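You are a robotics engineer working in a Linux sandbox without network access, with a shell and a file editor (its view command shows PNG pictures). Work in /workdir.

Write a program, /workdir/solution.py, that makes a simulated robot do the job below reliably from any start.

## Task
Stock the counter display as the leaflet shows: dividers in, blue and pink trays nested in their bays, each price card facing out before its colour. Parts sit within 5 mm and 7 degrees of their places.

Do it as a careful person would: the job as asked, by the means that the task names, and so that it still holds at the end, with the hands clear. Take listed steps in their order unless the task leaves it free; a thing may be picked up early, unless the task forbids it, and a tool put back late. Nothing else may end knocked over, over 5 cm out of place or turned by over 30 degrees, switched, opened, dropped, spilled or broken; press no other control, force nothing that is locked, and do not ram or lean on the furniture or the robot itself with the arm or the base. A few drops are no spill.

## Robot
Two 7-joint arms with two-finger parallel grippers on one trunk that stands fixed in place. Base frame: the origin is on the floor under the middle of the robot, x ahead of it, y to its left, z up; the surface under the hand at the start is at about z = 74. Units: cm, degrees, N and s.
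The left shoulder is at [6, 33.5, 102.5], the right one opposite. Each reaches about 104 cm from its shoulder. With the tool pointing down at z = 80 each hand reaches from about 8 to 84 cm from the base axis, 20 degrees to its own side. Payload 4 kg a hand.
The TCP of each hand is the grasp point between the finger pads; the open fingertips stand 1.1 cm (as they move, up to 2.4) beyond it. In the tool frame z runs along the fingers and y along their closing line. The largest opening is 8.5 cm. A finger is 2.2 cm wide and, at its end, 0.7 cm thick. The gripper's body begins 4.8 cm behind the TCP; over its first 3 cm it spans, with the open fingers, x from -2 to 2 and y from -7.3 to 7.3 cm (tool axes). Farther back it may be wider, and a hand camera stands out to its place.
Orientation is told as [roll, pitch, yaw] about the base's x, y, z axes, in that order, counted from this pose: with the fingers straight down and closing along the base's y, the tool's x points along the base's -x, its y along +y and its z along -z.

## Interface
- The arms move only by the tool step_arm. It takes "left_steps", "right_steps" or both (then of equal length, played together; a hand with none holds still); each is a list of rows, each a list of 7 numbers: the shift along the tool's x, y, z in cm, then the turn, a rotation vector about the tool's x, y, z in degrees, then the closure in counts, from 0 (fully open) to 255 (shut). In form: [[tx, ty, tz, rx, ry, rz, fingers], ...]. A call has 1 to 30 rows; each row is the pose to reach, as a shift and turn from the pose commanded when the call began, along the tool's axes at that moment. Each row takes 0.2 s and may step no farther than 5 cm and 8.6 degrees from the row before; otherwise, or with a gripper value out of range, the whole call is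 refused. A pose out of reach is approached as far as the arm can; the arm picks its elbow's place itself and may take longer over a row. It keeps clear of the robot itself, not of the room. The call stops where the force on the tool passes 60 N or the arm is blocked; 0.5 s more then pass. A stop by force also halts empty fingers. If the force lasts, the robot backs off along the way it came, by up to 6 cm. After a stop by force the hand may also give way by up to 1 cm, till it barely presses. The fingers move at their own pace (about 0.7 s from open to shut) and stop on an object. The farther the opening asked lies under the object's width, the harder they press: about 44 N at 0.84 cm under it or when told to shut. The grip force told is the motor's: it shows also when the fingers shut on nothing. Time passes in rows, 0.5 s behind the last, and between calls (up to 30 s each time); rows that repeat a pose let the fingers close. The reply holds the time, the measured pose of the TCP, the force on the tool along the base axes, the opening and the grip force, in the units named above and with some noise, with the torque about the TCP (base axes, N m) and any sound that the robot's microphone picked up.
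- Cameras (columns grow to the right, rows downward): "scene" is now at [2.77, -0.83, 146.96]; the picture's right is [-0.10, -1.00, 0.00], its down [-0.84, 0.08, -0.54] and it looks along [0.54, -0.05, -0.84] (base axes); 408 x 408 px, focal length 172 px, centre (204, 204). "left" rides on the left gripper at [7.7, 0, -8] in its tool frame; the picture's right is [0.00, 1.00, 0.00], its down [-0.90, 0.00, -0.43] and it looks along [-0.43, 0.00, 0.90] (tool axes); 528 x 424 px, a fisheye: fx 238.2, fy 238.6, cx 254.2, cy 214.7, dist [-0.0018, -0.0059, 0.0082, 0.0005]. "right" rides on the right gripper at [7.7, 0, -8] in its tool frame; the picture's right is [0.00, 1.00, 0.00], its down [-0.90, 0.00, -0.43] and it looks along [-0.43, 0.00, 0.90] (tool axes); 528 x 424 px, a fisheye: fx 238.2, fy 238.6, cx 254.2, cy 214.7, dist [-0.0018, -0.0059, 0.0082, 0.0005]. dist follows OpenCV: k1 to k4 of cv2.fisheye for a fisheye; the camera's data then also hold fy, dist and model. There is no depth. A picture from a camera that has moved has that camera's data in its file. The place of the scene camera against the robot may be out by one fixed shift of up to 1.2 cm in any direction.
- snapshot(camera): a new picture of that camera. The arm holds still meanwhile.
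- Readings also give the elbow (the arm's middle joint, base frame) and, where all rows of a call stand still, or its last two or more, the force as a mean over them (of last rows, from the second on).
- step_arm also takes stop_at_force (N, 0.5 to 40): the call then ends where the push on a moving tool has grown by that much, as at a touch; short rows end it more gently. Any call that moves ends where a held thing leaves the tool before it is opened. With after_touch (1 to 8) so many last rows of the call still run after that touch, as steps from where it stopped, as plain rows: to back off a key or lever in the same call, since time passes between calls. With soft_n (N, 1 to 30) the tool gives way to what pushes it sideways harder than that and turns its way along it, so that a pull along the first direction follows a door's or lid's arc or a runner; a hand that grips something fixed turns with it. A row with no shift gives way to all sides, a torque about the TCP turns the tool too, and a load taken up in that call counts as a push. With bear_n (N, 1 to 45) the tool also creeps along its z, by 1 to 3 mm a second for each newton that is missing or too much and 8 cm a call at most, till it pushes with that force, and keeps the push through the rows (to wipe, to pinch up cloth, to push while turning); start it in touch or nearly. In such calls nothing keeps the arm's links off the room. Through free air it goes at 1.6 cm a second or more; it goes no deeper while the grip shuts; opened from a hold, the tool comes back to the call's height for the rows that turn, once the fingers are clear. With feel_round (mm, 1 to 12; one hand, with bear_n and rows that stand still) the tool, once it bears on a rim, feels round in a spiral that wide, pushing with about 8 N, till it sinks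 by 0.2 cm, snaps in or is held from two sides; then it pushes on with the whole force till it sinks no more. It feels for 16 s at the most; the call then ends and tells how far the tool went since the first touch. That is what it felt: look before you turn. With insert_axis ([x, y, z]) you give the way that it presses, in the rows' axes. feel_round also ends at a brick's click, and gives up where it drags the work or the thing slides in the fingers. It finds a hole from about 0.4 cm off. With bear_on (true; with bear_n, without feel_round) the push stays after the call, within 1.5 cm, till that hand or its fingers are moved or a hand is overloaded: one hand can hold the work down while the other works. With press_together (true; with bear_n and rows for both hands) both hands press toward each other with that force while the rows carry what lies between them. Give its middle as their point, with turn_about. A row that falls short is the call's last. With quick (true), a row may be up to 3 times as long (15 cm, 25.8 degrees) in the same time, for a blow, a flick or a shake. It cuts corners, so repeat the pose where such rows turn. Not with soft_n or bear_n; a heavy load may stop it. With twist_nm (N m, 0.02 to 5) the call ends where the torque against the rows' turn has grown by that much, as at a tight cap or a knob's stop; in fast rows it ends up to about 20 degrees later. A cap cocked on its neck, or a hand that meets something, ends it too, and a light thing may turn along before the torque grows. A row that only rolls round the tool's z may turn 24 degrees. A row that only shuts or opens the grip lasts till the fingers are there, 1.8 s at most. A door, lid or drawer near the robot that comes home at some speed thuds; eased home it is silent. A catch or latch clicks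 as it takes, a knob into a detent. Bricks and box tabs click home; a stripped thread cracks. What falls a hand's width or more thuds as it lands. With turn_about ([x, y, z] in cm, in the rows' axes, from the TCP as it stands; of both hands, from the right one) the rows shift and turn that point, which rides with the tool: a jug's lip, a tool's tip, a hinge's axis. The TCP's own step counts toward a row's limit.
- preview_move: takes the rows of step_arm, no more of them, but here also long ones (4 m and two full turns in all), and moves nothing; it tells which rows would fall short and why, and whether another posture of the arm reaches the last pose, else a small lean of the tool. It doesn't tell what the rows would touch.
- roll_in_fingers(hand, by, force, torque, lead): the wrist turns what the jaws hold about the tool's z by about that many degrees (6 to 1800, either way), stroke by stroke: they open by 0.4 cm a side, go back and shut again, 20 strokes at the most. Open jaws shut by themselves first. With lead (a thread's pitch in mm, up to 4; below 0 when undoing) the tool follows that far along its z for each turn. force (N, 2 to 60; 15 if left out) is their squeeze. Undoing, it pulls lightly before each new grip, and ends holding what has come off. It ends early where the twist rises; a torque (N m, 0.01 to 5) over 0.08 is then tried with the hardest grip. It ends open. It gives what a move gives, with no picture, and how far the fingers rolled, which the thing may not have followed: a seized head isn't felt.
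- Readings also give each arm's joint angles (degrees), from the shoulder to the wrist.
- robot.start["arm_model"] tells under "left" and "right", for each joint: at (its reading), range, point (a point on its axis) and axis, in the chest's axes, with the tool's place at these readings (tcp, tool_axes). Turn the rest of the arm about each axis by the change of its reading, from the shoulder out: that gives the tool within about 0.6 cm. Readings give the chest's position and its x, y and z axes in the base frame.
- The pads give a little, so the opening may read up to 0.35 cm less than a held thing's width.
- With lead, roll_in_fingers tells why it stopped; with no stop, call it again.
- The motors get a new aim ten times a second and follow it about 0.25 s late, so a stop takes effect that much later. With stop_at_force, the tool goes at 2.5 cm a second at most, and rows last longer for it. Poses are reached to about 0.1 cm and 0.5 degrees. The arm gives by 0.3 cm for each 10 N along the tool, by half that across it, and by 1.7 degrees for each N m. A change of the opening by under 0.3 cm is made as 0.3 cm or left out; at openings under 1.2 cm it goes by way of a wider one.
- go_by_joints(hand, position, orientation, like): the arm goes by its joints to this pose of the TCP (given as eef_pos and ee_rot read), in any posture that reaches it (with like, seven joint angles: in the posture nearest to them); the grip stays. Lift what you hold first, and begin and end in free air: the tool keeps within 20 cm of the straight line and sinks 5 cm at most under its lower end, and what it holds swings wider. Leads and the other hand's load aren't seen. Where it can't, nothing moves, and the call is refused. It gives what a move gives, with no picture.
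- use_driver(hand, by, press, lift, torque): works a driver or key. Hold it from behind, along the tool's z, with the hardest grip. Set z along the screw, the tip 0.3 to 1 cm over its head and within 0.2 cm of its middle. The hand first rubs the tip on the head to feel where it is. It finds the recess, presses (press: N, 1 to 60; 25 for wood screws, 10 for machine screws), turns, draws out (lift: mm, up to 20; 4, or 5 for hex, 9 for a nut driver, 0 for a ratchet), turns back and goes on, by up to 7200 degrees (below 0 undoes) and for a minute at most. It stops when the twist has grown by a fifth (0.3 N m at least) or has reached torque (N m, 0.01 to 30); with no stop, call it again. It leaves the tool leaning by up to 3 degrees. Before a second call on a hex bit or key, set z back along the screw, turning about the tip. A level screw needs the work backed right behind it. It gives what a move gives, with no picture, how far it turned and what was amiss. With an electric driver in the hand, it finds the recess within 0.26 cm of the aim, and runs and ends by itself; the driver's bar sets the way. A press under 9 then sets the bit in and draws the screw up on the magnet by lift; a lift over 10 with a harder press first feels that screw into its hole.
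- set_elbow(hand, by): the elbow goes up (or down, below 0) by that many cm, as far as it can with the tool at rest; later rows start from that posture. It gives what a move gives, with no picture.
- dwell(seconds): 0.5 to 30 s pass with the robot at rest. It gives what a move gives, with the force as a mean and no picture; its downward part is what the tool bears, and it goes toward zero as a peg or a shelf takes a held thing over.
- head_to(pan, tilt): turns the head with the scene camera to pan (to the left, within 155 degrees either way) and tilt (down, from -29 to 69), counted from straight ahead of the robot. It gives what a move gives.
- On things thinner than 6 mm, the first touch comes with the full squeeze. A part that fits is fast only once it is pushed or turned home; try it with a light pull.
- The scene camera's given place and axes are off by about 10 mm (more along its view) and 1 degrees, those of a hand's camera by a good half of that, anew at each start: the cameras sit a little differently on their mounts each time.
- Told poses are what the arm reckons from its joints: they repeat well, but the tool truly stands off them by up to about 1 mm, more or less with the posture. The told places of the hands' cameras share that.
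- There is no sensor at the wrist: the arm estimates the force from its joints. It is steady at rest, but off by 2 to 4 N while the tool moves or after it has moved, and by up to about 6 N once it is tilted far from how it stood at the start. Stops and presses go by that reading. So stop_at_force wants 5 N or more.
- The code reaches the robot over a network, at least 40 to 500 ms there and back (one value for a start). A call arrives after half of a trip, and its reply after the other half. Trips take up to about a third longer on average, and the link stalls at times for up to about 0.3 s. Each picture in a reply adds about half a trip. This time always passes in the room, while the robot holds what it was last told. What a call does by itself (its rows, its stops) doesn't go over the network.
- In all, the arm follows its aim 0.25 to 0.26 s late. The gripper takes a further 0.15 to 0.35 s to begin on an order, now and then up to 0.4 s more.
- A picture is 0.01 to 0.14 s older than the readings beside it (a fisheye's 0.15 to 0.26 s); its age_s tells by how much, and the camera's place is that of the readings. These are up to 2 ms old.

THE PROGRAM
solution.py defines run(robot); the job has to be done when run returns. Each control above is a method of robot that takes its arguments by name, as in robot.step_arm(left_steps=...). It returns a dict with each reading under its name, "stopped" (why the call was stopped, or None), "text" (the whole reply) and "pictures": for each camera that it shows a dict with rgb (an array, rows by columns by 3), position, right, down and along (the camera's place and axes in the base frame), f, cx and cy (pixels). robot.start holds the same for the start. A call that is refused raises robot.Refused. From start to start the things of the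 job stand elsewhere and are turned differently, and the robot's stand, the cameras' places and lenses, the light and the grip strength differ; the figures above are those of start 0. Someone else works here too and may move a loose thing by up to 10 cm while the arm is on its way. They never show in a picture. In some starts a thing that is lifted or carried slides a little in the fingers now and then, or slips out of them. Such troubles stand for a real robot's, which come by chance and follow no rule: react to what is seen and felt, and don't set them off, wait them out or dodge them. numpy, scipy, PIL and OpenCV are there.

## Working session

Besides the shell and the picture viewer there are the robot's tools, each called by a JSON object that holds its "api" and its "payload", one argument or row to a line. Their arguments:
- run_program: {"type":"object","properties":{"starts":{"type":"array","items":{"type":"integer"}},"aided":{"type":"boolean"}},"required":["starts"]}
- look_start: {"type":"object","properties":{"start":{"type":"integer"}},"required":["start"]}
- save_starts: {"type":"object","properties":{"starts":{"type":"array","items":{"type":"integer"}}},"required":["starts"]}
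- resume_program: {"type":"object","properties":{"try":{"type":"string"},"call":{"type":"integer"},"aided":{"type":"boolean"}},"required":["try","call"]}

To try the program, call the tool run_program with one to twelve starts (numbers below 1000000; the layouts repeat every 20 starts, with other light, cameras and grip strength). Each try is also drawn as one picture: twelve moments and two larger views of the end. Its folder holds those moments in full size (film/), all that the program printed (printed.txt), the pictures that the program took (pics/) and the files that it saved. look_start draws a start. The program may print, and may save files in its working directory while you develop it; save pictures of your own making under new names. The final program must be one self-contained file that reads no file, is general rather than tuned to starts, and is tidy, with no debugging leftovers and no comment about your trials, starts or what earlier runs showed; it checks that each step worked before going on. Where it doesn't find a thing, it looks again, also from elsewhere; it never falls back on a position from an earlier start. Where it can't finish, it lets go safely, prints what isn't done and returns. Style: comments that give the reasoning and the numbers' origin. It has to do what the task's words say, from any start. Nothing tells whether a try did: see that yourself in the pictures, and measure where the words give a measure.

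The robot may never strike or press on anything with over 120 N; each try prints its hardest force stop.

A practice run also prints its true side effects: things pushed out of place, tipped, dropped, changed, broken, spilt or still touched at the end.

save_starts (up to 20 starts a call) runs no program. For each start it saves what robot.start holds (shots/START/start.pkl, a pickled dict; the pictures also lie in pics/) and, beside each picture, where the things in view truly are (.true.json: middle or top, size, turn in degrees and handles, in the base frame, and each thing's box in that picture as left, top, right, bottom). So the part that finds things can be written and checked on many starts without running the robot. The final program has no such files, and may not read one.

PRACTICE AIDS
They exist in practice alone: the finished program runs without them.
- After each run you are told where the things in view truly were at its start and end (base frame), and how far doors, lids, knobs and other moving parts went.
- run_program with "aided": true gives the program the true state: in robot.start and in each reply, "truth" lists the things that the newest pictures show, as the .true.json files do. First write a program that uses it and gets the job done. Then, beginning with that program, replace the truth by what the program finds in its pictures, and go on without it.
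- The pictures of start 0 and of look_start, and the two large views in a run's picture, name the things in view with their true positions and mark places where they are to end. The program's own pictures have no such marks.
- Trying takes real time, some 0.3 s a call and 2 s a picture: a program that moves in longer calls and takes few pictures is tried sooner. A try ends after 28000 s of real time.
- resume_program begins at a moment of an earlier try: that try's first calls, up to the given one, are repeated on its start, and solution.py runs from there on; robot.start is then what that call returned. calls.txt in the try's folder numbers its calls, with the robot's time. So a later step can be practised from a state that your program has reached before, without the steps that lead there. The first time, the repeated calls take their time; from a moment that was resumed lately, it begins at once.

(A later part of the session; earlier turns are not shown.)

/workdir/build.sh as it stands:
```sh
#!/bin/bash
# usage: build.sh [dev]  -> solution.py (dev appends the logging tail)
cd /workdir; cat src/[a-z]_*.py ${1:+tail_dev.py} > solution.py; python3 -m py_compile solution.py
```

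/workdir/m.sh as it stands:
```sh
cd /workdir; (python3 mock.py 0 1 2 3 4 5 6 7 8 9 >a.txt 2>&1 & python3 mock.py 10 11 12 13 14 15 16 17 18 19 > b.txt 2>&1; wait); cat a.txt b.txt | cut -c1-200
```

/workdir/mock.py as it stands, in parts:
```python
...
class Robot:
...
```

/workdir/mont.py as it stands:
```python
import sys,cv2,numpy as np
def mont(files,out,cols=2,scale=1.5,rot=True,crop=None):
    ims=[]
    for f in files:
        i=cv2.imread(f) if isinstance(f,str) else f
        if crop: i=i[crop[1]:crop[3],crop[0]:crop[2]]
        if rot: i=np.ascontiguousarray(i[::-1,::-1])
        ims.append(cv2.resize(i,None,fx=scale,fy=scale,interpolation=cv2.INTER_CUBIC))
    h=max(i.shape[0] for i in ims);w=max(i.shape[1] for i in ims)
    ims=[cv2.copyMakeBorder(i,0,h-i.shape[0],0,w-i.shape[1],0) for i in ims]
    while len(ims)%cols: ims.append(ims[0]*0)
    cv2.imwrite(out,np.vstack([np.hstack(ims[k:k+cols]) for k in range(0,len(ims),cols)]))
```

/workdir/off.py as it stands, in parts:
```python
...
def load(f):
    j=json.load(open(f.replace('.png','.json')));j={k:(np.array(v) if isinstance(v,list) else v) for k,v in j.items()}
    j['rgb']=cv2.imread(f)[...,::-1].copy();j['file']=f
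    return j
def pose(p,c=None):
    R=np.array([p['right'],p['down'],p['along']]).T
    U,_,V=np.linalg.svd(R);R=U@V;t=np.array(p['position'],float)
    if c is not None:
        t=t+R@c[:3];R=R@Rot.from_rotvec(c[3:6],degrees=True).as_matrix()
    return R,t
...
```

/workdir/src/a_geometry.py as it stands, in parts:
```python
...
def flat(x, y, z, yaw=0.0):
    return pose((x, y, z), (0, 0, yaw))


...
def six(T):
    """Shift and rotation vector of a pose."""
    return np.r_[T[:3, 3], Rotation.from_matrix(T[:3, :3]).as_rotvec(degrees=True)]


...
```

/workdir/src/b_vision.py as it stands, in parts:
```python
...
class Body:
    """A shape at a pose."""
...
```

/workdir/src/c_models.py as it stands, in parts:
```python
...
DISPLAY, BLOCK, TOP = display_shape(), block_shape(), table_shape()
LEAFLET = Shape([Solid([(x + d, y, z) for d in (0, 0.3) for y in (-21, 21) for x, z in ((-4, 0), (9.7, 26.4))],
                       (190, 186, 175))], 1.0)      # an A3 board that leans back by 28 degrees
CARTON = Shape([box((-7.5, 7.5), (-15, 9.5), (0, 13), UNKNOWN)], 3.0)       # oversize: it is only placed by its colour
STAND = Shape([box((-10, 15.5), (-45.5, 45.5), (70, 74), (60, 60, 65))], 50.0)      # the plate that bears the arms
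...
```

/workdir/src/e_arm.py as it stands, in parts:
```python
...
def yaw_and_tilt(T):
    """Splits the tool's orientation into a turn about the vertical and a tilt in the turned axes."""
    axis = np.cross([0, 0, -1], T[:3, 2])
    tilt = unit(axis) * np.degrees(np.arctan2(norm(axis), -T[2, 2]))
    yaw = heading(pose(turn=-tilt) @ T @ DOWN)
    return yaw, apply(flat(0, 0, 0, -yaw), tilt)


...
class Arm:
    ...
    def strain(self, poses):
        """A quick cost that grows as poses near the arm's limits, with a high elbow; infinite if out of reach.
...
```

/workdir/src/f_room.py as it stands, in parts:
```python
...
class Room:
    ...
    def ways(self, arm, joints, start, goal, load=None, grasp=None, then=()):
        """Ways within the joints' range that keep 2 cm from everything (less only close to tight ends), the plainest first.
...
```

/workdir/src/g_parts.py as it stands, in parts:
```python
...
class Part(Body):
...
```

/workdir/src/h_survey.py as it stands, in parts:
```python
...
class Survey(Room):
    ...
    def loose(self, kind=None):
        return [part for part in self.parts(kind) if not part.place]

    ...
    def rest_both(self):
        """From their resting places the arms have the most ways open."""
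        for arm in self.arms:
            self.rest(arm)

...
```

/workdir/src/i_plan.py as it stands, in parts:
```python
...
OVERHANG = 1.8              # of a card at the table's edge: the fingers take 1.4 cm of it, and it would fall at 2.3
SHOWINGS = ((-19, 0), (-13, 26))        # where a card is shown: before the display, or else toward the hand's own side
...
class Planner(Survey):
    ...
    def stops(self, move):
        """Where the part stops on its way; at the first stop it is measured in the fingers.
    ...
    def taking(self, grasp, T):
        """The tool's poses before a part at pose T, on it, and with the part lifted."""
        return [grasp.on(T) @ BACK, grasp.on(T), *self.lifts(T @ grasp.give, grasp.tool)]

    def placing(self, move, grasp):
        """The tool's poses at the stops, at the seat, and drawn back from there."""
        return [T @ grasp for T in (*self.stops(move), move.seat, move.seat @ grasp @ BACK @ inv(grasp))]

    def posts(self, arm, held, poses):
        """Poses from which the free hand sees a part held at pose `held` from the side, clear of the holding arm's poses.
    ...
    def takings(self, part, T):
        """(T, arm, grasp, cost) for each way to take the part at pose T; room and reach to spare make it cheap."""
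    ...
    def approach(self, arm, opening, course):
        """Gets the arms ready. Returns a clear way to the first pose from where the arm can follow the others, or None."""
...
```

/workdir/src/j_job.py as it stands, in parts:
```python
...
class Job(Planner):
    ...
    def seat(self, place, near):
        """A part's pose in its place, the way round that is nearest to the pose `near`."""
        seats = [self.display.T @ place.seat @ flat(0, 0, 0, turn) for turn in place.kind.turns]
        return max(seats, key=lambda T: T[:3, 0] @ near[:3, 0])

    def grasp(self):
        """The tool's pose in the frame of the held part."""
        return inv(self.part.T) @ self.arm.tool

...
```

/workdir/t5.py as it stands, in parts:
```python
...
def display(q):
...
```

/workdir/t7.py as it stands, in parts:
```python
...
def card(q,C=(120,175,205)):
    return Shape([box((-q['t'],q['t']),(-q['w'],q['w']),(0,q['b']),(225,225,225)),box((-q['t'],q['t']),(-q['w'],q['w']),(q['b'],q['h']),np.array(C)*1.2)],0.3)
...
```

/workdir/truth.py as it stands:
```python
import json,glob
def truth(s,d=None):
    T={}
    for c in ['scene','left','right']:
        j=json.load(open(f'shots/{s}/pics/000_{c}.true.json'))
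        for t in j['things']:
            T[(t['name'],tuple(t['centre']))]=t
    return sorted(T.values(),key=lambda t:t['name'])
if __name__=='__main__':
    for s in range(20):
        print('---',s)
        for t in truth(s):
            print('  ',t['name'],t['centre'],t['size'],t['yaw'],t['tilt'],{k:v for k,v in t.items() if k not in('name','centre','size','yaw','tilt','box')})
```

```bash
cd /workdir && ./build.sh dev && cat dev.py | head -20 && time bash m.sh
```

```text
import glob,json,pickle,time
for f in sorted(glob.glob('src/[a-y]_*.py')): exec(compile(open(f).read(),f,'exec'))
import off
from mont import mont
np.set_printoptions(precision=3,suppress=True,linewidth=170)
class FakeArm:
    def __init__(s,name): s.name=name;s.mount=np.eye(4)
def draw(view,bodies,scene=(),k=2,crop=None,allpts=False):
    im=cv2.resize(view.rgb[...,::-1].astype('u1'),None,fx=k,fy=k,interpolation=cv2.INTER_CUBIC)
    for b in bodies:
        m=Matches(view,b,[*bodies,*scene],3);ok=m.agreeing()
        for p,o in zip(view.project(m.points),ok):
            q=((p+0.5)*k-0.5);cv2.circle(im,(int(q[0]*16),int(q[1]*16)),18,(0,255,0) if o else (0,0,255),-1,cv2.LINE_AA,4)
    if crop is not None:
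        c=(view.project(np.array(crop[0],float))*k).astype(int);h=crop[1]
        im=cv2.copyMakeBorder(im,h,h,h,h,0);c=np.clip(c,0,np.array(im.shape[1::-1])-2*h);im=im[c[1]:c[1]+2*h,c[0]:c[0]+2*h]
    return im
from truth import truth
def rviews(run,pat='*_[lr]*.png',skip0=True,arms=None):
    arms=arms or {n:FakeArm(n) for n in('left','right')};V=[]
0 r0 r0 l0 l21 r16 r2 r2 r14 l22 r0 r7 r1 | rows 2355 calls 208 elbows 6 cpu 13
1 r0 r25 l25 l7 l7 l7 r13 r0 l21 r2 r0 r0 | rows 2428 calls 213 elbows 8 cpu 12
2 r25 l25 l10 r0 r14 l7 r0 r0 l13 l7 r0 r0 | rows 2467 calls 213 elbows 5 cpu 13
3 r0 l25 l25 l7 l21 r0 l21 r16 r18 r35 r0 r0 | rows 2502 calls 213 elbows 6 cpu 12
4 r0 r0 l25 l21 l21 r14 l7 r2 l21 l11 r0 r0 | rows 2594 calls 221 elbows 9 cpu 12
5 r0 l0 l0 r0 l7 l9 l21 l7 l3 r0 r0 r0 | rows 2430 calls 220 elbows 11 cpu 13
6 r0 l0 l35 l9 r0 r18 r0 l9 l14 r49 r0 r0 | rows 2508 calls 214 elbows 7 cpu 12
7 r25 l25 l25 l21 l21 r0 l8 r14 r35 r35 r0 r0 | rows 2551 calls 220 elbows 6 cpu 12
8 r0 l0 l35 l21 r14 l21 l21 r2 l16 r35 r0 r0 | rows 2463 calls 218 elbows 9 cpu 13
9 r0 r0 l10 l23 l21 l7 l8 r14 l15 r2 r0 r0 | rows 2467 calls 215 elbows 10 cpu 12
10 r0 r0 l0 r0 l7 l21 r2 r0 l21 l7 r0 r0 | rows 2508 calls 218 elbows 8 cpu 13
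11 r0 r0 l0 l7 r16 r0 l7 l7 l21 r13 r0 r0 | rows 2526 calls 222 elbows 8 cpu 13
12 r0 r0 r0 l21 l7 l7 l8 r16 l25 r27 r0 r0 | rows 2397 calls 214 elbows 8 cpu 11
13 r0 r0 l10 r14 l21 l21 r16 r0 l25 l7 r0 r0 | rows 2471 calls 216 elbows 10 cpu 12
14 r0 r35 l25 r0 l7 l9 l7 r14 l7 r4 r0 r0 | rows 2426 calls 212 elbows 9 cpu 12
15 r0 r0 l0 l7 l21 r0 r16 r14 l7 r0 r0 r0 | rows 2537 calls 219 elbows 9 cpu 13
16 r0 r0 r27 l7 r16 l7 r16 r0 l21 r13 r0 r0 | rows 2422 calls 216 elbows 11 cpu 11
17 r0 r0 r25 r0 l21 l21 l7 r0 l7 l7 r0 r0 | rows 2357 calls 213 elbows 6 cpu 11
18 r0 r0 r35 l21 l7 l9 l14 r2 r2 r13 r0 r0 | rows 2476 calls 215 elbows 10 cpu 11
19 r0 r0 l0 l7 l21 r14 l8 l7 l42 r2 r0 r0 | rows 2499 calls 216 elbows 8 cpu 13
real	2m6.349s
user	4m4.344s
sys	0m0.615s
```

```bash
cd /workdir && python3 mkexp.py 050_start600 176 '[]' 1 && tail -3 solution.py | cut -c1-150
```

```text
    except Trouble as t: print("Stopping:", t)
    for arm in job.arms: job.withdraw(arm)
    print("filled", sum(map(job.filled, job.places)))
```

{"api": "resume_program", "payload": {
  "try": "050_start600",
  "call": 176
}}

```text
start 600: the program ran to its end; ended at 625 s after 90 calls; force stops 0; side effects: none; picture: runs/051_start600/film.png
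truly, at the start (base frame, cm): shelf divider middle [39.9, -13.1, 76.5], turned -90.0 degrees; shelf divider middle [44.5, -5.4, 76.5], turned -89.0 degrees; shelf divider middle [48.9, -2.7, 76.5], turned -85.0 degrees; snack tray middle [70.6, 18.1, 75.9], turned 92.0 degrees; snack tray middle [48.3, -47.3, 75.9], turned 69.0 degrees; snack tray middle [53.1, 36.3, 75.9], turned 124.0 degrees; snack tray middle [78.3, -30.6, 75.9], turned -102.0 degrees; snack tray middle [50.0, 18.9, 75.9], turned -101.0 degrees; snack tray middle [47.5, -30.8, 75.9], turned -81.0 degrees; snack tray middle [79.6, 36.7, 75.9], turned 91.0 degrees; price card middle [82.5, -46.9, 77.1], turned -88.0 degrees; price card middle [77.5, -47.0, 77.1], turned -88.0 degrees; counter display middle [62.7, -7.0, 79.0], turned -90.0 degrees
truly, at the end (base frame, cm): shelf divider middle [63.1, -19.8, 78.7], turned 0.0 degrees; shelf divider middle [63.1, -7.0, 78.7], turned 0.0 degrees; shelf divider middle [63.1, 5.8, 78.7], turned 0.0 degrees; snack tray middle [70.6, 18.1, 75.9], turned 92.0 degrees; snack tray middle [48.3, -47.3, 75.9], turned 69.0 degrees; snack tray middle [53.1, 36.3, 75.9], turned 124.0 degrees; snack tray middle [78.3, -30.6, 75.9], turned -102.0 degrees; snack tray middle [50.0, 18.9, 75.9], turned -101.0 degrees; snack tray middle [47.5, -30.8, 75.9], turned -81.0 degrees; snack tray middle [79.6, 36.7, 75.9], turned 91.0 degrees; price card middle [82.5, -46.9, 77.1], turned -88.0 degrees; price card middle [77.5, -47.0, 77.1], turned -88.0 degrees
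filled 3
```

```bash
cd /workdir && cut -c1-190 runs/051_start600/log.txt | head -70; python3 mkexp.py 050_start603 726 '[]' 1
```

```text
177   401  recover place[ 0.  12.8  2.2]
177   401    free_hand
177   401    review [48.78 -1.68 74.59]
188   425      refit divider[ 51.17  -1.34  74.83  76.78 -68.48 -61.85] 3 share 0.93 
191   433  choose stroke (divider[ 51.17  -1.34  74.83  76.78 -68.48 -61.85], left, [48.39 -1.65 77.04], [44.39 -1.65 77.04]) yaw -173 -> -173
198   459  pushed [44.38 -1.64 87.92] [ 47.  37.   9.  86.  -6.  57. -43.]
198   459  review [44.69 -1.6  74.57]
210   487    refit divider[ 47.14  -1.33  74.9   77.21 -68.94 -61.62] 3 share 0.94 
213   494  choose stroke (divider[ 47.14  -1.33  74.9   77.21 -68.94 -61.62], left, [47.89 -1.25 78.1 ], [49.33 -1.09 78.1 ]) yaw 6 -> 6
220   520  pushed [48.98 -1.12 87.07] [ 32.  47.  -6.  69.  -3.  72. 139.]
220   520  review [47.13 -1.33 76.53]
233   550    refit divider[47.05 -1.14 74.04  0.04  0.   96.23] 3 share 0.97 
237   557  choose (divider[47.05 -1.14 74.04  0.04  0.   96.23], left, 0, place[ 0.  12.8  2.2], 4.85)
240   564    refit divider[47.2  -1.22 74.04 -0.04 -0.09 96.24] 1 share 0.97 
244   574    shift True off [ 0.03  0.02  0.06 -0.    0.   -0.  ] z 7.06 open 0.27 j [41. 41.  1. 84. -1. 55. 45.]
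250   591    shift True off [-0.03  0.   -0.02 -0.08  0.17  0.17] z 6.98 open 0.27 j [ 36.  51.  21.  65. -17.  67. -16.]
252   591    held: [ 0.11 -0.01 -0.03  0.   -0.25  0.  ] D [ 0.1  -0.05 -0.02 -0.01] share 0.90/0.89 fits 1  
253   595    shift True off [ 0.04  0.05 -0.02 -0.09 -0.08  0.18] z 4.16 open 0.27 j [ 34.  55.  20.  61. -18.  66. -15.]
255   595    held: [-0.07  0.01 -0.11  0.    0.75  0.01] D [-0.05  0.02  0.03 -0.02] share 0.80/0.79 fits 2  
255   595    short 0.0
256   599    shift True off [-0.    0.04 -0.01  0.21 -0.03 -0.21] z 3.80 open 0.27 j [ 34.  56.  20.  60. -18.  67. -15.]
257   602    shift True off [-0.11  0.04  0.27  0.21  0.47 -0.11] z 2.33 open 0.27 j [ 34.  57.  20.  61. -18.  65. -14.]
261   608      seated: [-0.1   0.02 -0.01  0.06 -0.13 -0.23] D [ 0.04 -0.05 -0.03  0.07] share 0.87/0.91 fits 1  est [ 0.08 12.82  2.22]
261   608    filled [0.09 0.34]
261   608  free_hand
266   625  cpu 5.624425713
```

{"api": "resume_program", "payload": {
  "try": "050_start603",
  "call": 726
}}

```text
start 603: the program ran to its end; ended at 2460 s after 531 calls; force stops 0; side effects: none; picture: runs/052_start603/film.png
truly, at the start (base frame, cm): shelf divider middle [21.8, -14.3, 76.5], turned -90.0 degrees; shelf divider middle [25.7, -17.1, 76.5], turned -87.0 degrees; shelf divider middle [32.7, -19.6, 76.5], turned -85.0 degrees; snack tray middle [54.1, 7.8, 75.9], turned -87.0 degrees; snack tray middle [32.4, -62.6, 75.9], turned 9.0 degrees; snack tray middle [40.0, 31.3, 75.9], turned -169.0 degrees; snack tray middle [54.2, -41.1, 75.9], turned -89.0 degrees; snack tray middle [29.8, 6.8, 75.9], turned -89.0 degrees; snack tray middle [32.3, -42.4, 75.9], turned -70.0 degrees; snack tray middle [71.9,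 26.1, 75.9], turned 154.0 degrees; price card middle [64.2, -55.7, 77.1], turned -114.0 degrees; price card middle [59.6, -53.7, 77.1], turned -114.0 degrees; counter display middle [47.7, -17.0, 79.0], turned -90.0 degrees; ticket block middle [61.9, -54.7, 75.0], turned -114.0 degrees; leaflet middle [77.5, -12.1, 87.3], turned -99.0 degrees
truly, at the end (base frame, cm): shelf divider middle [48.0, -17.0, 78.7], turned -180.0 degrees; shelf divider middle [47.9, -4.1, 78.7], turned 0.0 degrees; shelf divider middle [48.0, -29.8, 78.7], turned 0.0 degrees; snack tray middle [48.0, -10.8, 78.7], turned -91.0 degrees; snack tray middle [48.0, -10.8, 79.2], turned -91.0 degrees; snack tray middle [48.0, -10.7, 78.1], turned -91.0 degrees; snack tray middle [48.1, -10.7, 79.8], turned -91.0 degrees; snack tray middle [48.0, -23.4, 78.1], turned 90.0 degrees; snack tray middle [48.0, -23.4, 79.2], turned 90.0 degrees; snack tray middle [48.0, -23.4, 78.7], turned 90.0 degrees; price card middle [38.1, -10.6, 76.9], turned -90.0 degrees; price card middle [34.2, -22.1, 74.6], turned -123.0 degrees
no pink card can be taken; looking again
no pink card can be taken; looking again
no pink card can be taken; looking again
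no pink card can be taken; looking again
no pink card can be taken; looking again
no pink card can be taken; looking again
no pink card can be taken; looking again
no pink card can be taken; looking again
no pink card can be taken; looking again
Stopping: no pink card could be put in
filled 11
```

```bash
cd /workdir && grep -v "^.\{10\} *refit\|not workable" runs/052_start603/log.txt | cut -c1-210 | head -120; grep -c "not workable" runs/052_start603/log.txt
```

```text
751  1490    ledge False
775  1490    ledge False
775  1490  choose RAISED Trouble('no pink card can be taken')
775  1490  recover place[-10.06  -6.4    0.6 ]
775  1490    free_hand
775  1490    review [ 34.21 -22.19  74.82]
811  1600    ledge False
835  1600    ledge False
835  1600  choose RAISED Trouble('no pink card can be taken')
835  1600  recover place[-10.06  -6.4    0.6 ]
835  1600    free_hand
835  1600    review [ 34.21 -22.18  74.8 ]
871  1706    ledge False
895  1706    ledge False
895  1706  choose RAISED Trouble('no pink card can be taken')
895  1706  recover place[-10.06  -6.4    0.6 ]
895  1706    free_hand
895  1706    review [ 34.2  -22.17  74.78]
931  1819    ledge False
955  1819    ledge False
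955  1819  choose RAISED Trouble('no pink card can be taken')
955  1819  recover place[-10.06  -6.4    0.6 ]
955  1819    free_hand
955  1819    review [ 34.22 -22.17  74.77]
992  1933    ledge False
1016  1933    ledge False
1016  1933  choose RAISED Trouble('no pink card can be taken')
1016  1933  recover place[-10.06  -6.4    0.6 ]
1016  1933    free_hand
1016  1933    review [ 34.22 -22.18  74.81]
1052  2043    ledge False
1076  2043    ledge False
1076  2043  choose RAISED Trouble('no pink card can be taken')
1076  2043  recover place[-10.06  -6.4    0.6 ]
1076  2043    free_hand
1076  2043    review [ 34.21 -22.19  74.81]
1113  2156    ledge False
1137  2156    ledge False
1137  2156  choose RAISED Trouble('no pink card can be taken')
1137  2156  recover place[-10.06  -6.4    0.6 ]
1137  2156    free_hand
1137  2156    review [ 34.21 -22.17  74.82]
1173  2266    ledge False
1197  2266    ledge False
1197  2266  choose RAISED Trouble('no pink card can be taken')
1197  2266  recover place[-10.06  -6.4    0.6 ]
1197  2266    free_hand
1197  2266    review [ 34.23 -22.15  74.82]
1233  2375    ledge False
1257  2375    ledge False
1257  2375  choose RAISED Trouble('no pink card can be taken')
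1257  2375  cpu 737.873712037
1728
```

View /workdir/runs/052_start603/film.png

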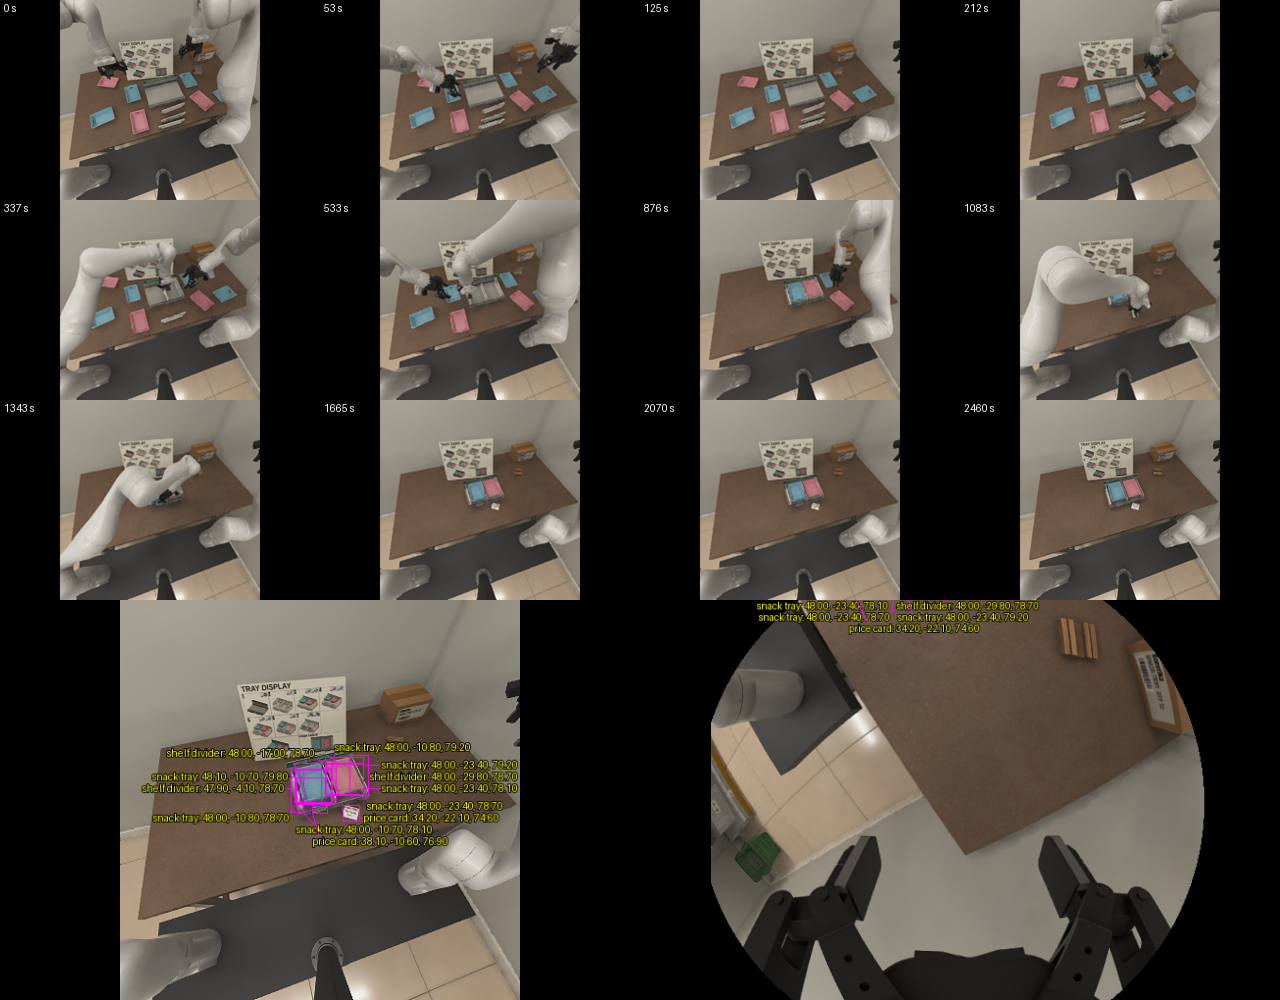

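```bash
cd /workdir && cat replay.py; grep "workable" runs/052_start603/log.txt | head -100 | cut -c1-100 | awk '{print $5,$6,$7,$8,$9,$10,$11}' | sed -n '1,100p' | paste - - - - ; grep preview runs/052_start603/log.txt | head; cat src/g_parts.py | sed -n 1,109p
```

```text
from dev import *
class R0:
    class Refused(Exception): pass
    start=pickle.load(open('shots/0/start.pkl','rb'))
def measures(run): return pickle.load(open(f'runs/{run}/measures.pkl','rb'))
def rebuild(run,m):
    job=Job(R0);K={k.name:k for k in job.kinds};S={'display':DISPLAY,'walls':Shape([box((0,1),(0,1),(-9,-8),UNKNOWN)],1),'table':TOP,'stand':STAND,'leaflet':LEAFLET,'carton':CARTON,'block':BLOCK};B={}
    for name,num,T,pl in m['bodies']:
        b=Part(K[name],T) if name in K else Body(S[name],T,name)
        if pl: b.place=job.places[pl-1]
        B[num]=b;job.bodies.append(b)
    job.display=job.bodies[0];job.table=job.display.T[2,3];job.part=B[m['part']]
    P=pic_of_call(run);calls=[c for c in P if c<=m['call']][-len(m['views']):];V=[]
    for c,(an,T,hid) in zip(calls,m['views']):
        v=view_at(run,c);v.T=T;v.hiding=[Body(gripper_shape(o),h) for h,o in hid];V.append(v)
    return job,V,[B[n] for n in m['stack']]
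def err(part,m):
    c=apply(part.T,(part.shape.outline.min(0)+part.shape.outline.max(0))/2)
    T=[t for t in m['truth'] if part.name.split()[-1] in t['name']]
    return np.array(min(T,key=lambda t:norm(c-t['centre']))['centre'])-c if T else np.zeros(3)
def at(run,call): 
    m=[m for m in measures(run) if m['call']==call][0];return (m,*rebuild(run,m))
def state(run,call):
    S=pickle.load(open(f'runs/{run}/states.pkl','rb'))[call]
    job=Job(R0);K={k.name:k for k in job.kinds};shapes=dict(display=DISPLAY,table=TOP,stand=STAND,leaflet=LEAFLET,carton=CARTON,block=BLOCK)
    for name,T,pl,cur,lost in S['bodies']:
        b=Part(K[name],T) if name in K else Body(shapes[name],T,name)
        if pl: b.place=job.places[pl-1]
        if cur: job.part=b
        (job.lost if lost else job.bodies).append(b)
    job.display,job.top=job.bodies[:2];job.table=S['table']
    return job
def views_to(run,call,n=3,opening=8.5):
    return [view_at(run,c,opening) for c in [c for c in pic_of_call(run) if c<=call][-n:]]
False left [32.11 50. ] 36 	False left [28.11 50.01] 36  	False left [36.11 50. ] 36 	False left [24.11 50.01] 36  
False left [40.11 50. ] 36 	False left [44.11 49.99] 36  	False left [32.11 50. ] 72 	False left [28.11 50.01] 72  
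False left [36.11 50. ] 72 	False left [24.11 50.01] 72  	False left [40.11 50. ] 72 	False left [44.11 49.99] 72  
False left [28.11 50.01] 37  	False left [24.11 50.01] 37  	False left [32.11 50. ] 37 	False left [36.11 50. ] 37 
False left [40.11 50. ] 37 	False left [44.11 49.99] 37  	False left [28.11 50.01] 73  	False left [24.11 50.01] 73  
False left [32.11 50. ] 73 	False left [36.11 50. ] 73 	False left [40.11 50. ] 73 	False left [44.11 49.99] 73  
False left [24.11 50.01] 39  	False left [28.11 50.01] 39  	False left [32.11 50. ] 39 	False left [36.11 50. ] 39 
False left [40.11 50. ] 39 	False left [44.11 49.99] 39  	False left [24.11 50.01] 75  	False left [28.11 50.01] 75  
False left [32.11 50. ] 75 	False left [36.11 50. ] 75 	False left [40.11 50. ] 75 	False left [44.11 49.99] 75  
False left [24.11 50.01] 41  	False left [28.11 50.01] 41  	False left [32.11 50. ] 41 	False left [36.11 50. ] 41 
False left [40.11 50. ] 41 	False left [44.11 49.99] 41  	False left [24.11 50.01] 77  	False left [28.11 50.01] 77  
False left [32.11 50. ] 77 	False left [36.11 50. ] 77 	False left [40.11 50. ] 77 	False left [44.11 49.99] 77  
True left [32.11 50. ] 36 	True left [28.11 50.01] 36  	True left [36.11 50. ] 36 	True left [24.11 50.01] 36  
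True left [40.11 50. ] 36 	True left [44.11 49.99] 36  	True left [32.11 50. ] 72 	True left [28.11 50.01] 72  
True left [36.11 50. ] 72 	True left [24.11 50.01] 72  	True left [40.11 50. ] 72 	True left [44.11 49.99] 72  
True left [28.11 50.01] 37  	True left [24.11 50.01] 37  	True left [32.11 50. ] 37 	True left [36.11 50. ] 37 
True left [40.11 50. ] 37 	True left [44.11 49.99] 37  	True left [28.11 50.01] 73  	True left [24.11 50.01] 73  
True left [32.11 50. ] 73 	True left [36.11 50. ] 73 	True left [40.11 50. ] 73 	True left [44.11 49.99] 73  
True left [24.11 50.01] 39  	True left [28.11 50.01] 39  	True left [32.11 50. ] 39 	True left [36.11 50. ] 39 
True left [40.11 50. ] 39 	True left [44.11 49.99] 39  	True left [24.11 50.01] 75  	True left [28.11 50.01] 75  
True left [32.11 50. ] 75 	True left [36.11 50. ] 75 	True left [40.11 50. ] 75 	True left [44.11 49.99] 75  
True left [24.11 50.01] 41  	True left [28.11 50.01] 41  	True left [32.11 50. ] 41 	True left [36.11 50. ] 41 
True left [40.11 50. ] 41 	True left [44.11 49.99] 41  	True left [24.11 50.01] 77  	True left [28.11 50.01] 77  
True left [32.11 50. ] 77 	True left [36.11 50. ] 77 	True left [40.11 50. ] 77 	True left [44.11 49.99] 77  
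False left [32.11 50. ] 36 	False left [28.11 50.01] 36  	False left [36.11 50. ] 36 	False left [24.11 50.01] 36  


# ---------------------------------------------------------------- the three kinds of parts

class Grasp:
    """The tool's pose in a part's frame. `give` is how the part yields as the fingers shut; dear grasps come last."""

    def __init__(self, tool, opening, cost, give=np.eye(4)):
        self.tool, self.opening, self.cost, self.give = tool, opening, cost, give

    def on(self, T):
        return T @ self.give @ self.tool


class Kind:
    """What a kind of part looks like and how it is handled.

    patches     what the search by colour looks for
    stands      height of its origin over the table as it waits
    play        how far it may stand from where it was last seen (3 x cm, 3 x degrees, in its own axes)
    slide       how far it may lie off its grasp, in the tool's axes: flat pads let a plate move only in its own plane
    seated      how far it may lie off its seat once it is let go, in its own axes
    opening     of the fingers, to let go
    mouth       how far over its seat it enters what guides it
    spare       how much higher than planned it may be let go, if it has slid deeper into the fingers
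    flip        turns it over within about the same outline
    feel        steps across and along the fingers' faces, to find a slot that it has missed
    """
    slide, seated, spare = (0.8, 0.02, 0.8, 0.05, 6, 0.05), (0.4, 0.4, 0.3, 3, 3, 3), 0.25
    feel = [(across, 0) for across in (0, 0, 0.12, -0.12, 0.25, -0.25)]     # a divider's slots leave 2 mm to either side


class Divider(Kind):
    name, opening, mouth, stands = "divider", 1.8, RAIL - DECK, 0.0
    turns, yaws, play = (0, 180), range(0, 180, 3), (0.8, 0.4, 0.04, 0.2, 0.1, 2)
    seated = (0.2, 0.2, 0.3, 0.3, 3, 1)         # its foot keeps it upright, and its slots keep it in line
    flip, lying = pose((0, 0, 5), (180, 0, 0)), pose((0, 0, 0.9), (90, 0, 0))

    def __init__(self):
        self.shape, self.patches = divider_shape(), [("grey", 4.7, 9, 0.3), ("grey", 0.2, 7.5, 0.9)]
        # By its faces, 3 cm deep.
        self.grasps = [Grasp(flat(0, 0, 0, side) @ tool_pose((shift, 0, 4.4), 0, lean), 1.8, abs(shift) / 3 + abs(lean) / 15)
                       for side in (0, 180) for shift in (0, -3, 3, -6, 6) for lean in (0, -15, 15, -30, 30)]
        # Close beside another one, there is only room for fingers that are barely open.
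        self.grasps += [Grasp(flat(0, 0, 0, side) @ tool_pose((shift, 0, 4.4), 0, lean), 1.0, 4 + abs(shift) / 3 + abs(lean) / 15)
                        for side in (0, 180) for shift in (0, -3, 3) for lean in (0, -20, 20)]
        # Close beside the display or a tray, only the top 1.1 cm stand free.
        self.grasps += [Grasp(flat(0, 0, 0, side) @ tool_pose((0, 0, 3.9), 0, lean) @ pose((0, 0, -2.4)), 1.2, 6 + abs(lean) / 15)
                        for side in (0, 180) for lean in (0, -15, 15)]
        # Fallen on its side, by the half of its foot that then stands up, 0.65 cm deep.
        self.grasps += [Grasp(flat(0, 0, 0, side) @ inv(self.lying) @ tool_pose((shift, -0.1, 3.55), yaw), 1.8, abs(shift))
                        for side in (0, 180) for shift in (0, -3, 3) for yaw in (0, 180)]


class Tray(Kind):
    opening, mouth, stands, spare = 2.0, 5.0, 0.0, 0.7
    turns, yaws, play = (0, 180), range(0, 180, 4), (0.6, 0.6, 0.04, 0.2, 0.2, 3)
    slide = (0.8, 0.05, 0.8, 1.5, 6, 0.7)       # held by one wall, it sags by 2 degrees
    flip = pose((0, 0, 7.1), (180, 0, 0))

    def __init__(self, tint):
        self.name, self.shape, self.patches = tint + " tray", tray_shape(tint), [(tint, 3.6, 7.7, 5.2)]
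        # By the middle of a wall, along its slope, 1.6 cm deep. The bays seldom leave room beside the long walls.
        walls = [flat(0, 0, 0, turn) @ pose((-half, 0, 3.55), (0, -28, 0))
                 for turn, half in ((0, 7.65), (180, 7.65), (90, 5.15), (270, 5.15))]
        self.grasps = [Grasp(wall @ tool_pose((0, 0, 0.8), side, lean), 2.0, abs(lean) / 12 + 2 * (number > 1))
                       for number, wall in enumerate(walls) for side in (-90, 90) for lean in (0, -10, 10, -20, 20, -32, 32)]


class Card(Kind):
    opening, mouth, stands = 1.3, RAIL - CHANNEL_FLOOR, 0.8
    turns, play, flip = (0,), (0.2, 0.5, 0.05, 0.3, 3, 2), pose((0, 0, 4.6), (180, 0, 0))
    feel = [(0, 0), (0, 0), *itertools.product((0.1, -0.1), (0.2, -0.2))]       # its guides leave 1.4 and 2.8 mm

    def __init__(self, tint):
        self.name, self.shape, self.tint = tint + " card", card_shape(tint), tint
        # By its faces, 1.4 cm deep. Its slot lets it tip by some 8 degrees, which helps at the end of the reach.
        self.grasps = [Grasp(tool_pose((0, 0, 5.6), side, lean), 1.5 + abs(tip) / 12, abs(lean) / 15 + abs(tip) / 2,
                             pose((0, 0, 0.6), (0, tip, 0)) @ pose((0, 0, -0.6)))
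                       for side in (-90, 90) for lean in (0, -15, 15, -30, 30) for tip in (0, -4, 4, -7, 7, -10, 10, -13, 13)]


class Part(Body):
    def __init__(self, kind, T):
        super().__init__(kind.shape, T, kind.name)
        self.kind, self.place, self.tried, self.ledge = kind, None, [], None

    def lies(self):
        """Whether it is over 45 degrees from upright."""
        return self.T[2, 2] < 0.7


class Place:
    """Where a part is to go, in the display's frame.

    `drop` is how far it may slide home by itself, where the fingers have no room to take it all the way.
    """

    def __init__(self, kind, seat, drop=0.3, lead=0.0):
        self.kind, self.seat, self.drop, self.lead = kind, seat, drop, lead


def leaflet_steps():
    """The places in the leaflet's order: three dividers, blue and pink trays by turns (four and three), two cards."""
    divider, trays = Divider(), {tint: Tray(tint) for tint in BAYS}
    return [*(Place(divider, flat(0, y, DECK)) for y in SLOTS),
            *(Place(trays[tint], flat(0, BAYS[tint], DECK + k // 2 * NEST), *((2.6, 0.55) if k > 1 else ()))
              for k, tint in zip(range(7), itertools.cycle(BAYS))),
            *(Place(Card(tint), flat(CHANNEL_X, y, CHANNEL_FLOOR), 1.4) for tint, y in BAYS.items())]
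```

```bash
cd /workdir && cat > t86.py <<'E'
import sys
sys.argv=sys.argv[:1]
from mock import *
import replay
S=pickle.load(open('runs/050_start603/states.pkl','rb'))[726]
r=Robot(3);job=Job(r);r.job=job
K={k.name:k for k in job.kinds};shapes=dict(display=DISPLAY,table=TOP,stand=STAND,leaflet=LEAFLET,carton=CARTON,block=BLOCK)
for name,T,pl,cur,lost in S['bodies']:
    b=Part(K[name],T) if name in K else Body(shapes[name],T,name)
    if pl: b.place=job.places[pl-1]
    job.bodies.append(b)
job.display,job.top=job.bodies[:2];job.table=S['table']
job.rest_both()
place=job.places[-1];card=job.loose(place.kind)[0]
face=np.sign(card.T[2,0])
spots=[job.top.T@flat(x,y,0.08,yaw)@pose((OVERHANG-4.6,0,0),(0,90,0))@flat(0,0,0,90+90*face) for away in range(5,26,4) for x,y,yaw in ((0,-away,180),(away,0,90))]
moves=sorted([m for T in spots for m in job.moves(card,place,job.takings(card,T))],key=lambda m:m.cost)
print(len(moves),face,six(job.display.T),[a.joints for a in job.arms])
for m in moves[:60:3]:
    arm=m.arm;taking=job.taking(m.grasp,m.start)
    ap=job.approach(arm,m.grasp.opening,taking)
    out=[]
    for m.showing in SHOWINGS:
        stop,*onward=poses=job.placing(m,m.grasp.tool)
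        post=next(job.posts(arm,job.stops(m)[0],[stop]),None) is not None
        w=len(list(itertools.islice(job.ways(arm,arm.joints,arm.sent,stop,card,m.grasp.tool,onward),2)))
        w0=len(list(itertools.islice(job.ways(arm,arm.joints,arm.sent,stop,card,m.grasp.tool,()),2)))
        out.append((post,w,w0,round(arm.strain(poses),1)))
    print(arm.name,m.start[:2,3],card.kind.grasps.index(m.grasp),'%.1f'%m.cost,bool(ap),out,'yaw at seat %.0f'%yaw_and_tilt(m.seat@m.grasp.tool)[0])
E
python3 t86.py
```

```text
106 -1.0 [ 48.024 -17.103  74.018  -0.073  -0.028   0.021] [array([-24.776,  -6.233,   0.081, 106.047,   0.006,  80.191,  84.866]), array([-27.517,   9.294,  27.896,  90.869,  -4.397,  80.927, 115.79 ])]
left [32.114 50.003] 36 10.0 True [(True, 2, 2, np.float64(0.4)), (True, 0, 0, inf)] yaw at seat -90
left [24.114 50.012] 36 10.1 True [(True, 2, 2, np.float64(0.4)), (True, 0, 0, inf)] yaw at seat -90
left [32.114 50.003] 72 10.4 True [(True, 2, 2, np.float64(0.8)), (True, 0, 0, inf)] yaw at seat 90
left [24.114 50.012] 72 10.5 False [(True, 2, 2, np.float64(0.8)), (True, 0, 0, inf)] yaw at seat 90
left [28.114 50.007] 37 11.1 True [(True, 2, 2, np.float64(0.4)), (True, 0, 0, inf)] yaw at seat -90
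left [36.114 49.999] 37 11.2 True [(True, 2, 2, np.float64(0.4)), (True, 0, 0, inf)] yaw at seat -90
left [28.114 50.007] 73 11.6 True [(True, 2, 2, np.float64(0.8)), (True, 0, 0, inf)] yaw at seat 90
left [36.114 49.999] 73 11.6 True [(True, 2, 2, np.float64(0.8)), (True, 0, 0, inf)] yaw at seat 90
left [24.114 50.012] 39 12.2 True [(True, 2, 2, np.float64(0.4)), (True, 0, 0, inf)] yaw at seat -90
left [36.114 49.999] 39 12.3 True [(True, 2, 2, np.float64(0.4)), (True, 0, 0, inf)] yaw at seat -90
left [24.114 50.012] 75 12.6 True [(True, 2, 2, np.float64(0.8)), (True, 0, 0, inf)] yaw at seat 90
left [36.114 49.999] 75 12.7 True [(True, 2, 2, np.float64(0.8)), (True, 0, 0, inf)] yaw at seat 90
left [24.114 50.012] 41 13.3 True [(True, 2, 2, np.float64(0.4)), (True, 0, 0, inf)] yaw at seat -90
left [36.114 49.999] 41 13.5 True [(True, 2, 2, np.float64(0.4)), (True, 0, 0, inf)] yaw at seat -90
left [24.114 50.012] 77 13.8 True [(True, 2, 2, np.float64(0.8)), (True, 0, 0, inf)] yaw at seat 90
left [24.114 50.012] 21 13.8 True [(True, 0, 2, np.float64(1.8)), (True, 0, 1, np.float64(3.9))] yaw at seat -90
left [40.114 49.995] 77 14.0 True [(True, 2, 2, np.float64(0.8)), (True, 0, 0, inf)] yaw at seat 90
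left [44.114 49.991] 77 14.1 True [(True, 2, 2, np.float64(0.8)), (True, 0, 0, inf)] yaw at seat 90
left [28.114 50.007] 23 14.3 True [(True, 0, 2, np.float64(1.8)), (True, 0, 1, np.float64(3.9))] yaw at seat -90
left [32.114 50.003] 57 14.5 False [(True, 2, 2, np.float64(1.8)), (True, 0, 0, np.float64(3.9))] yaw at seat 90
```

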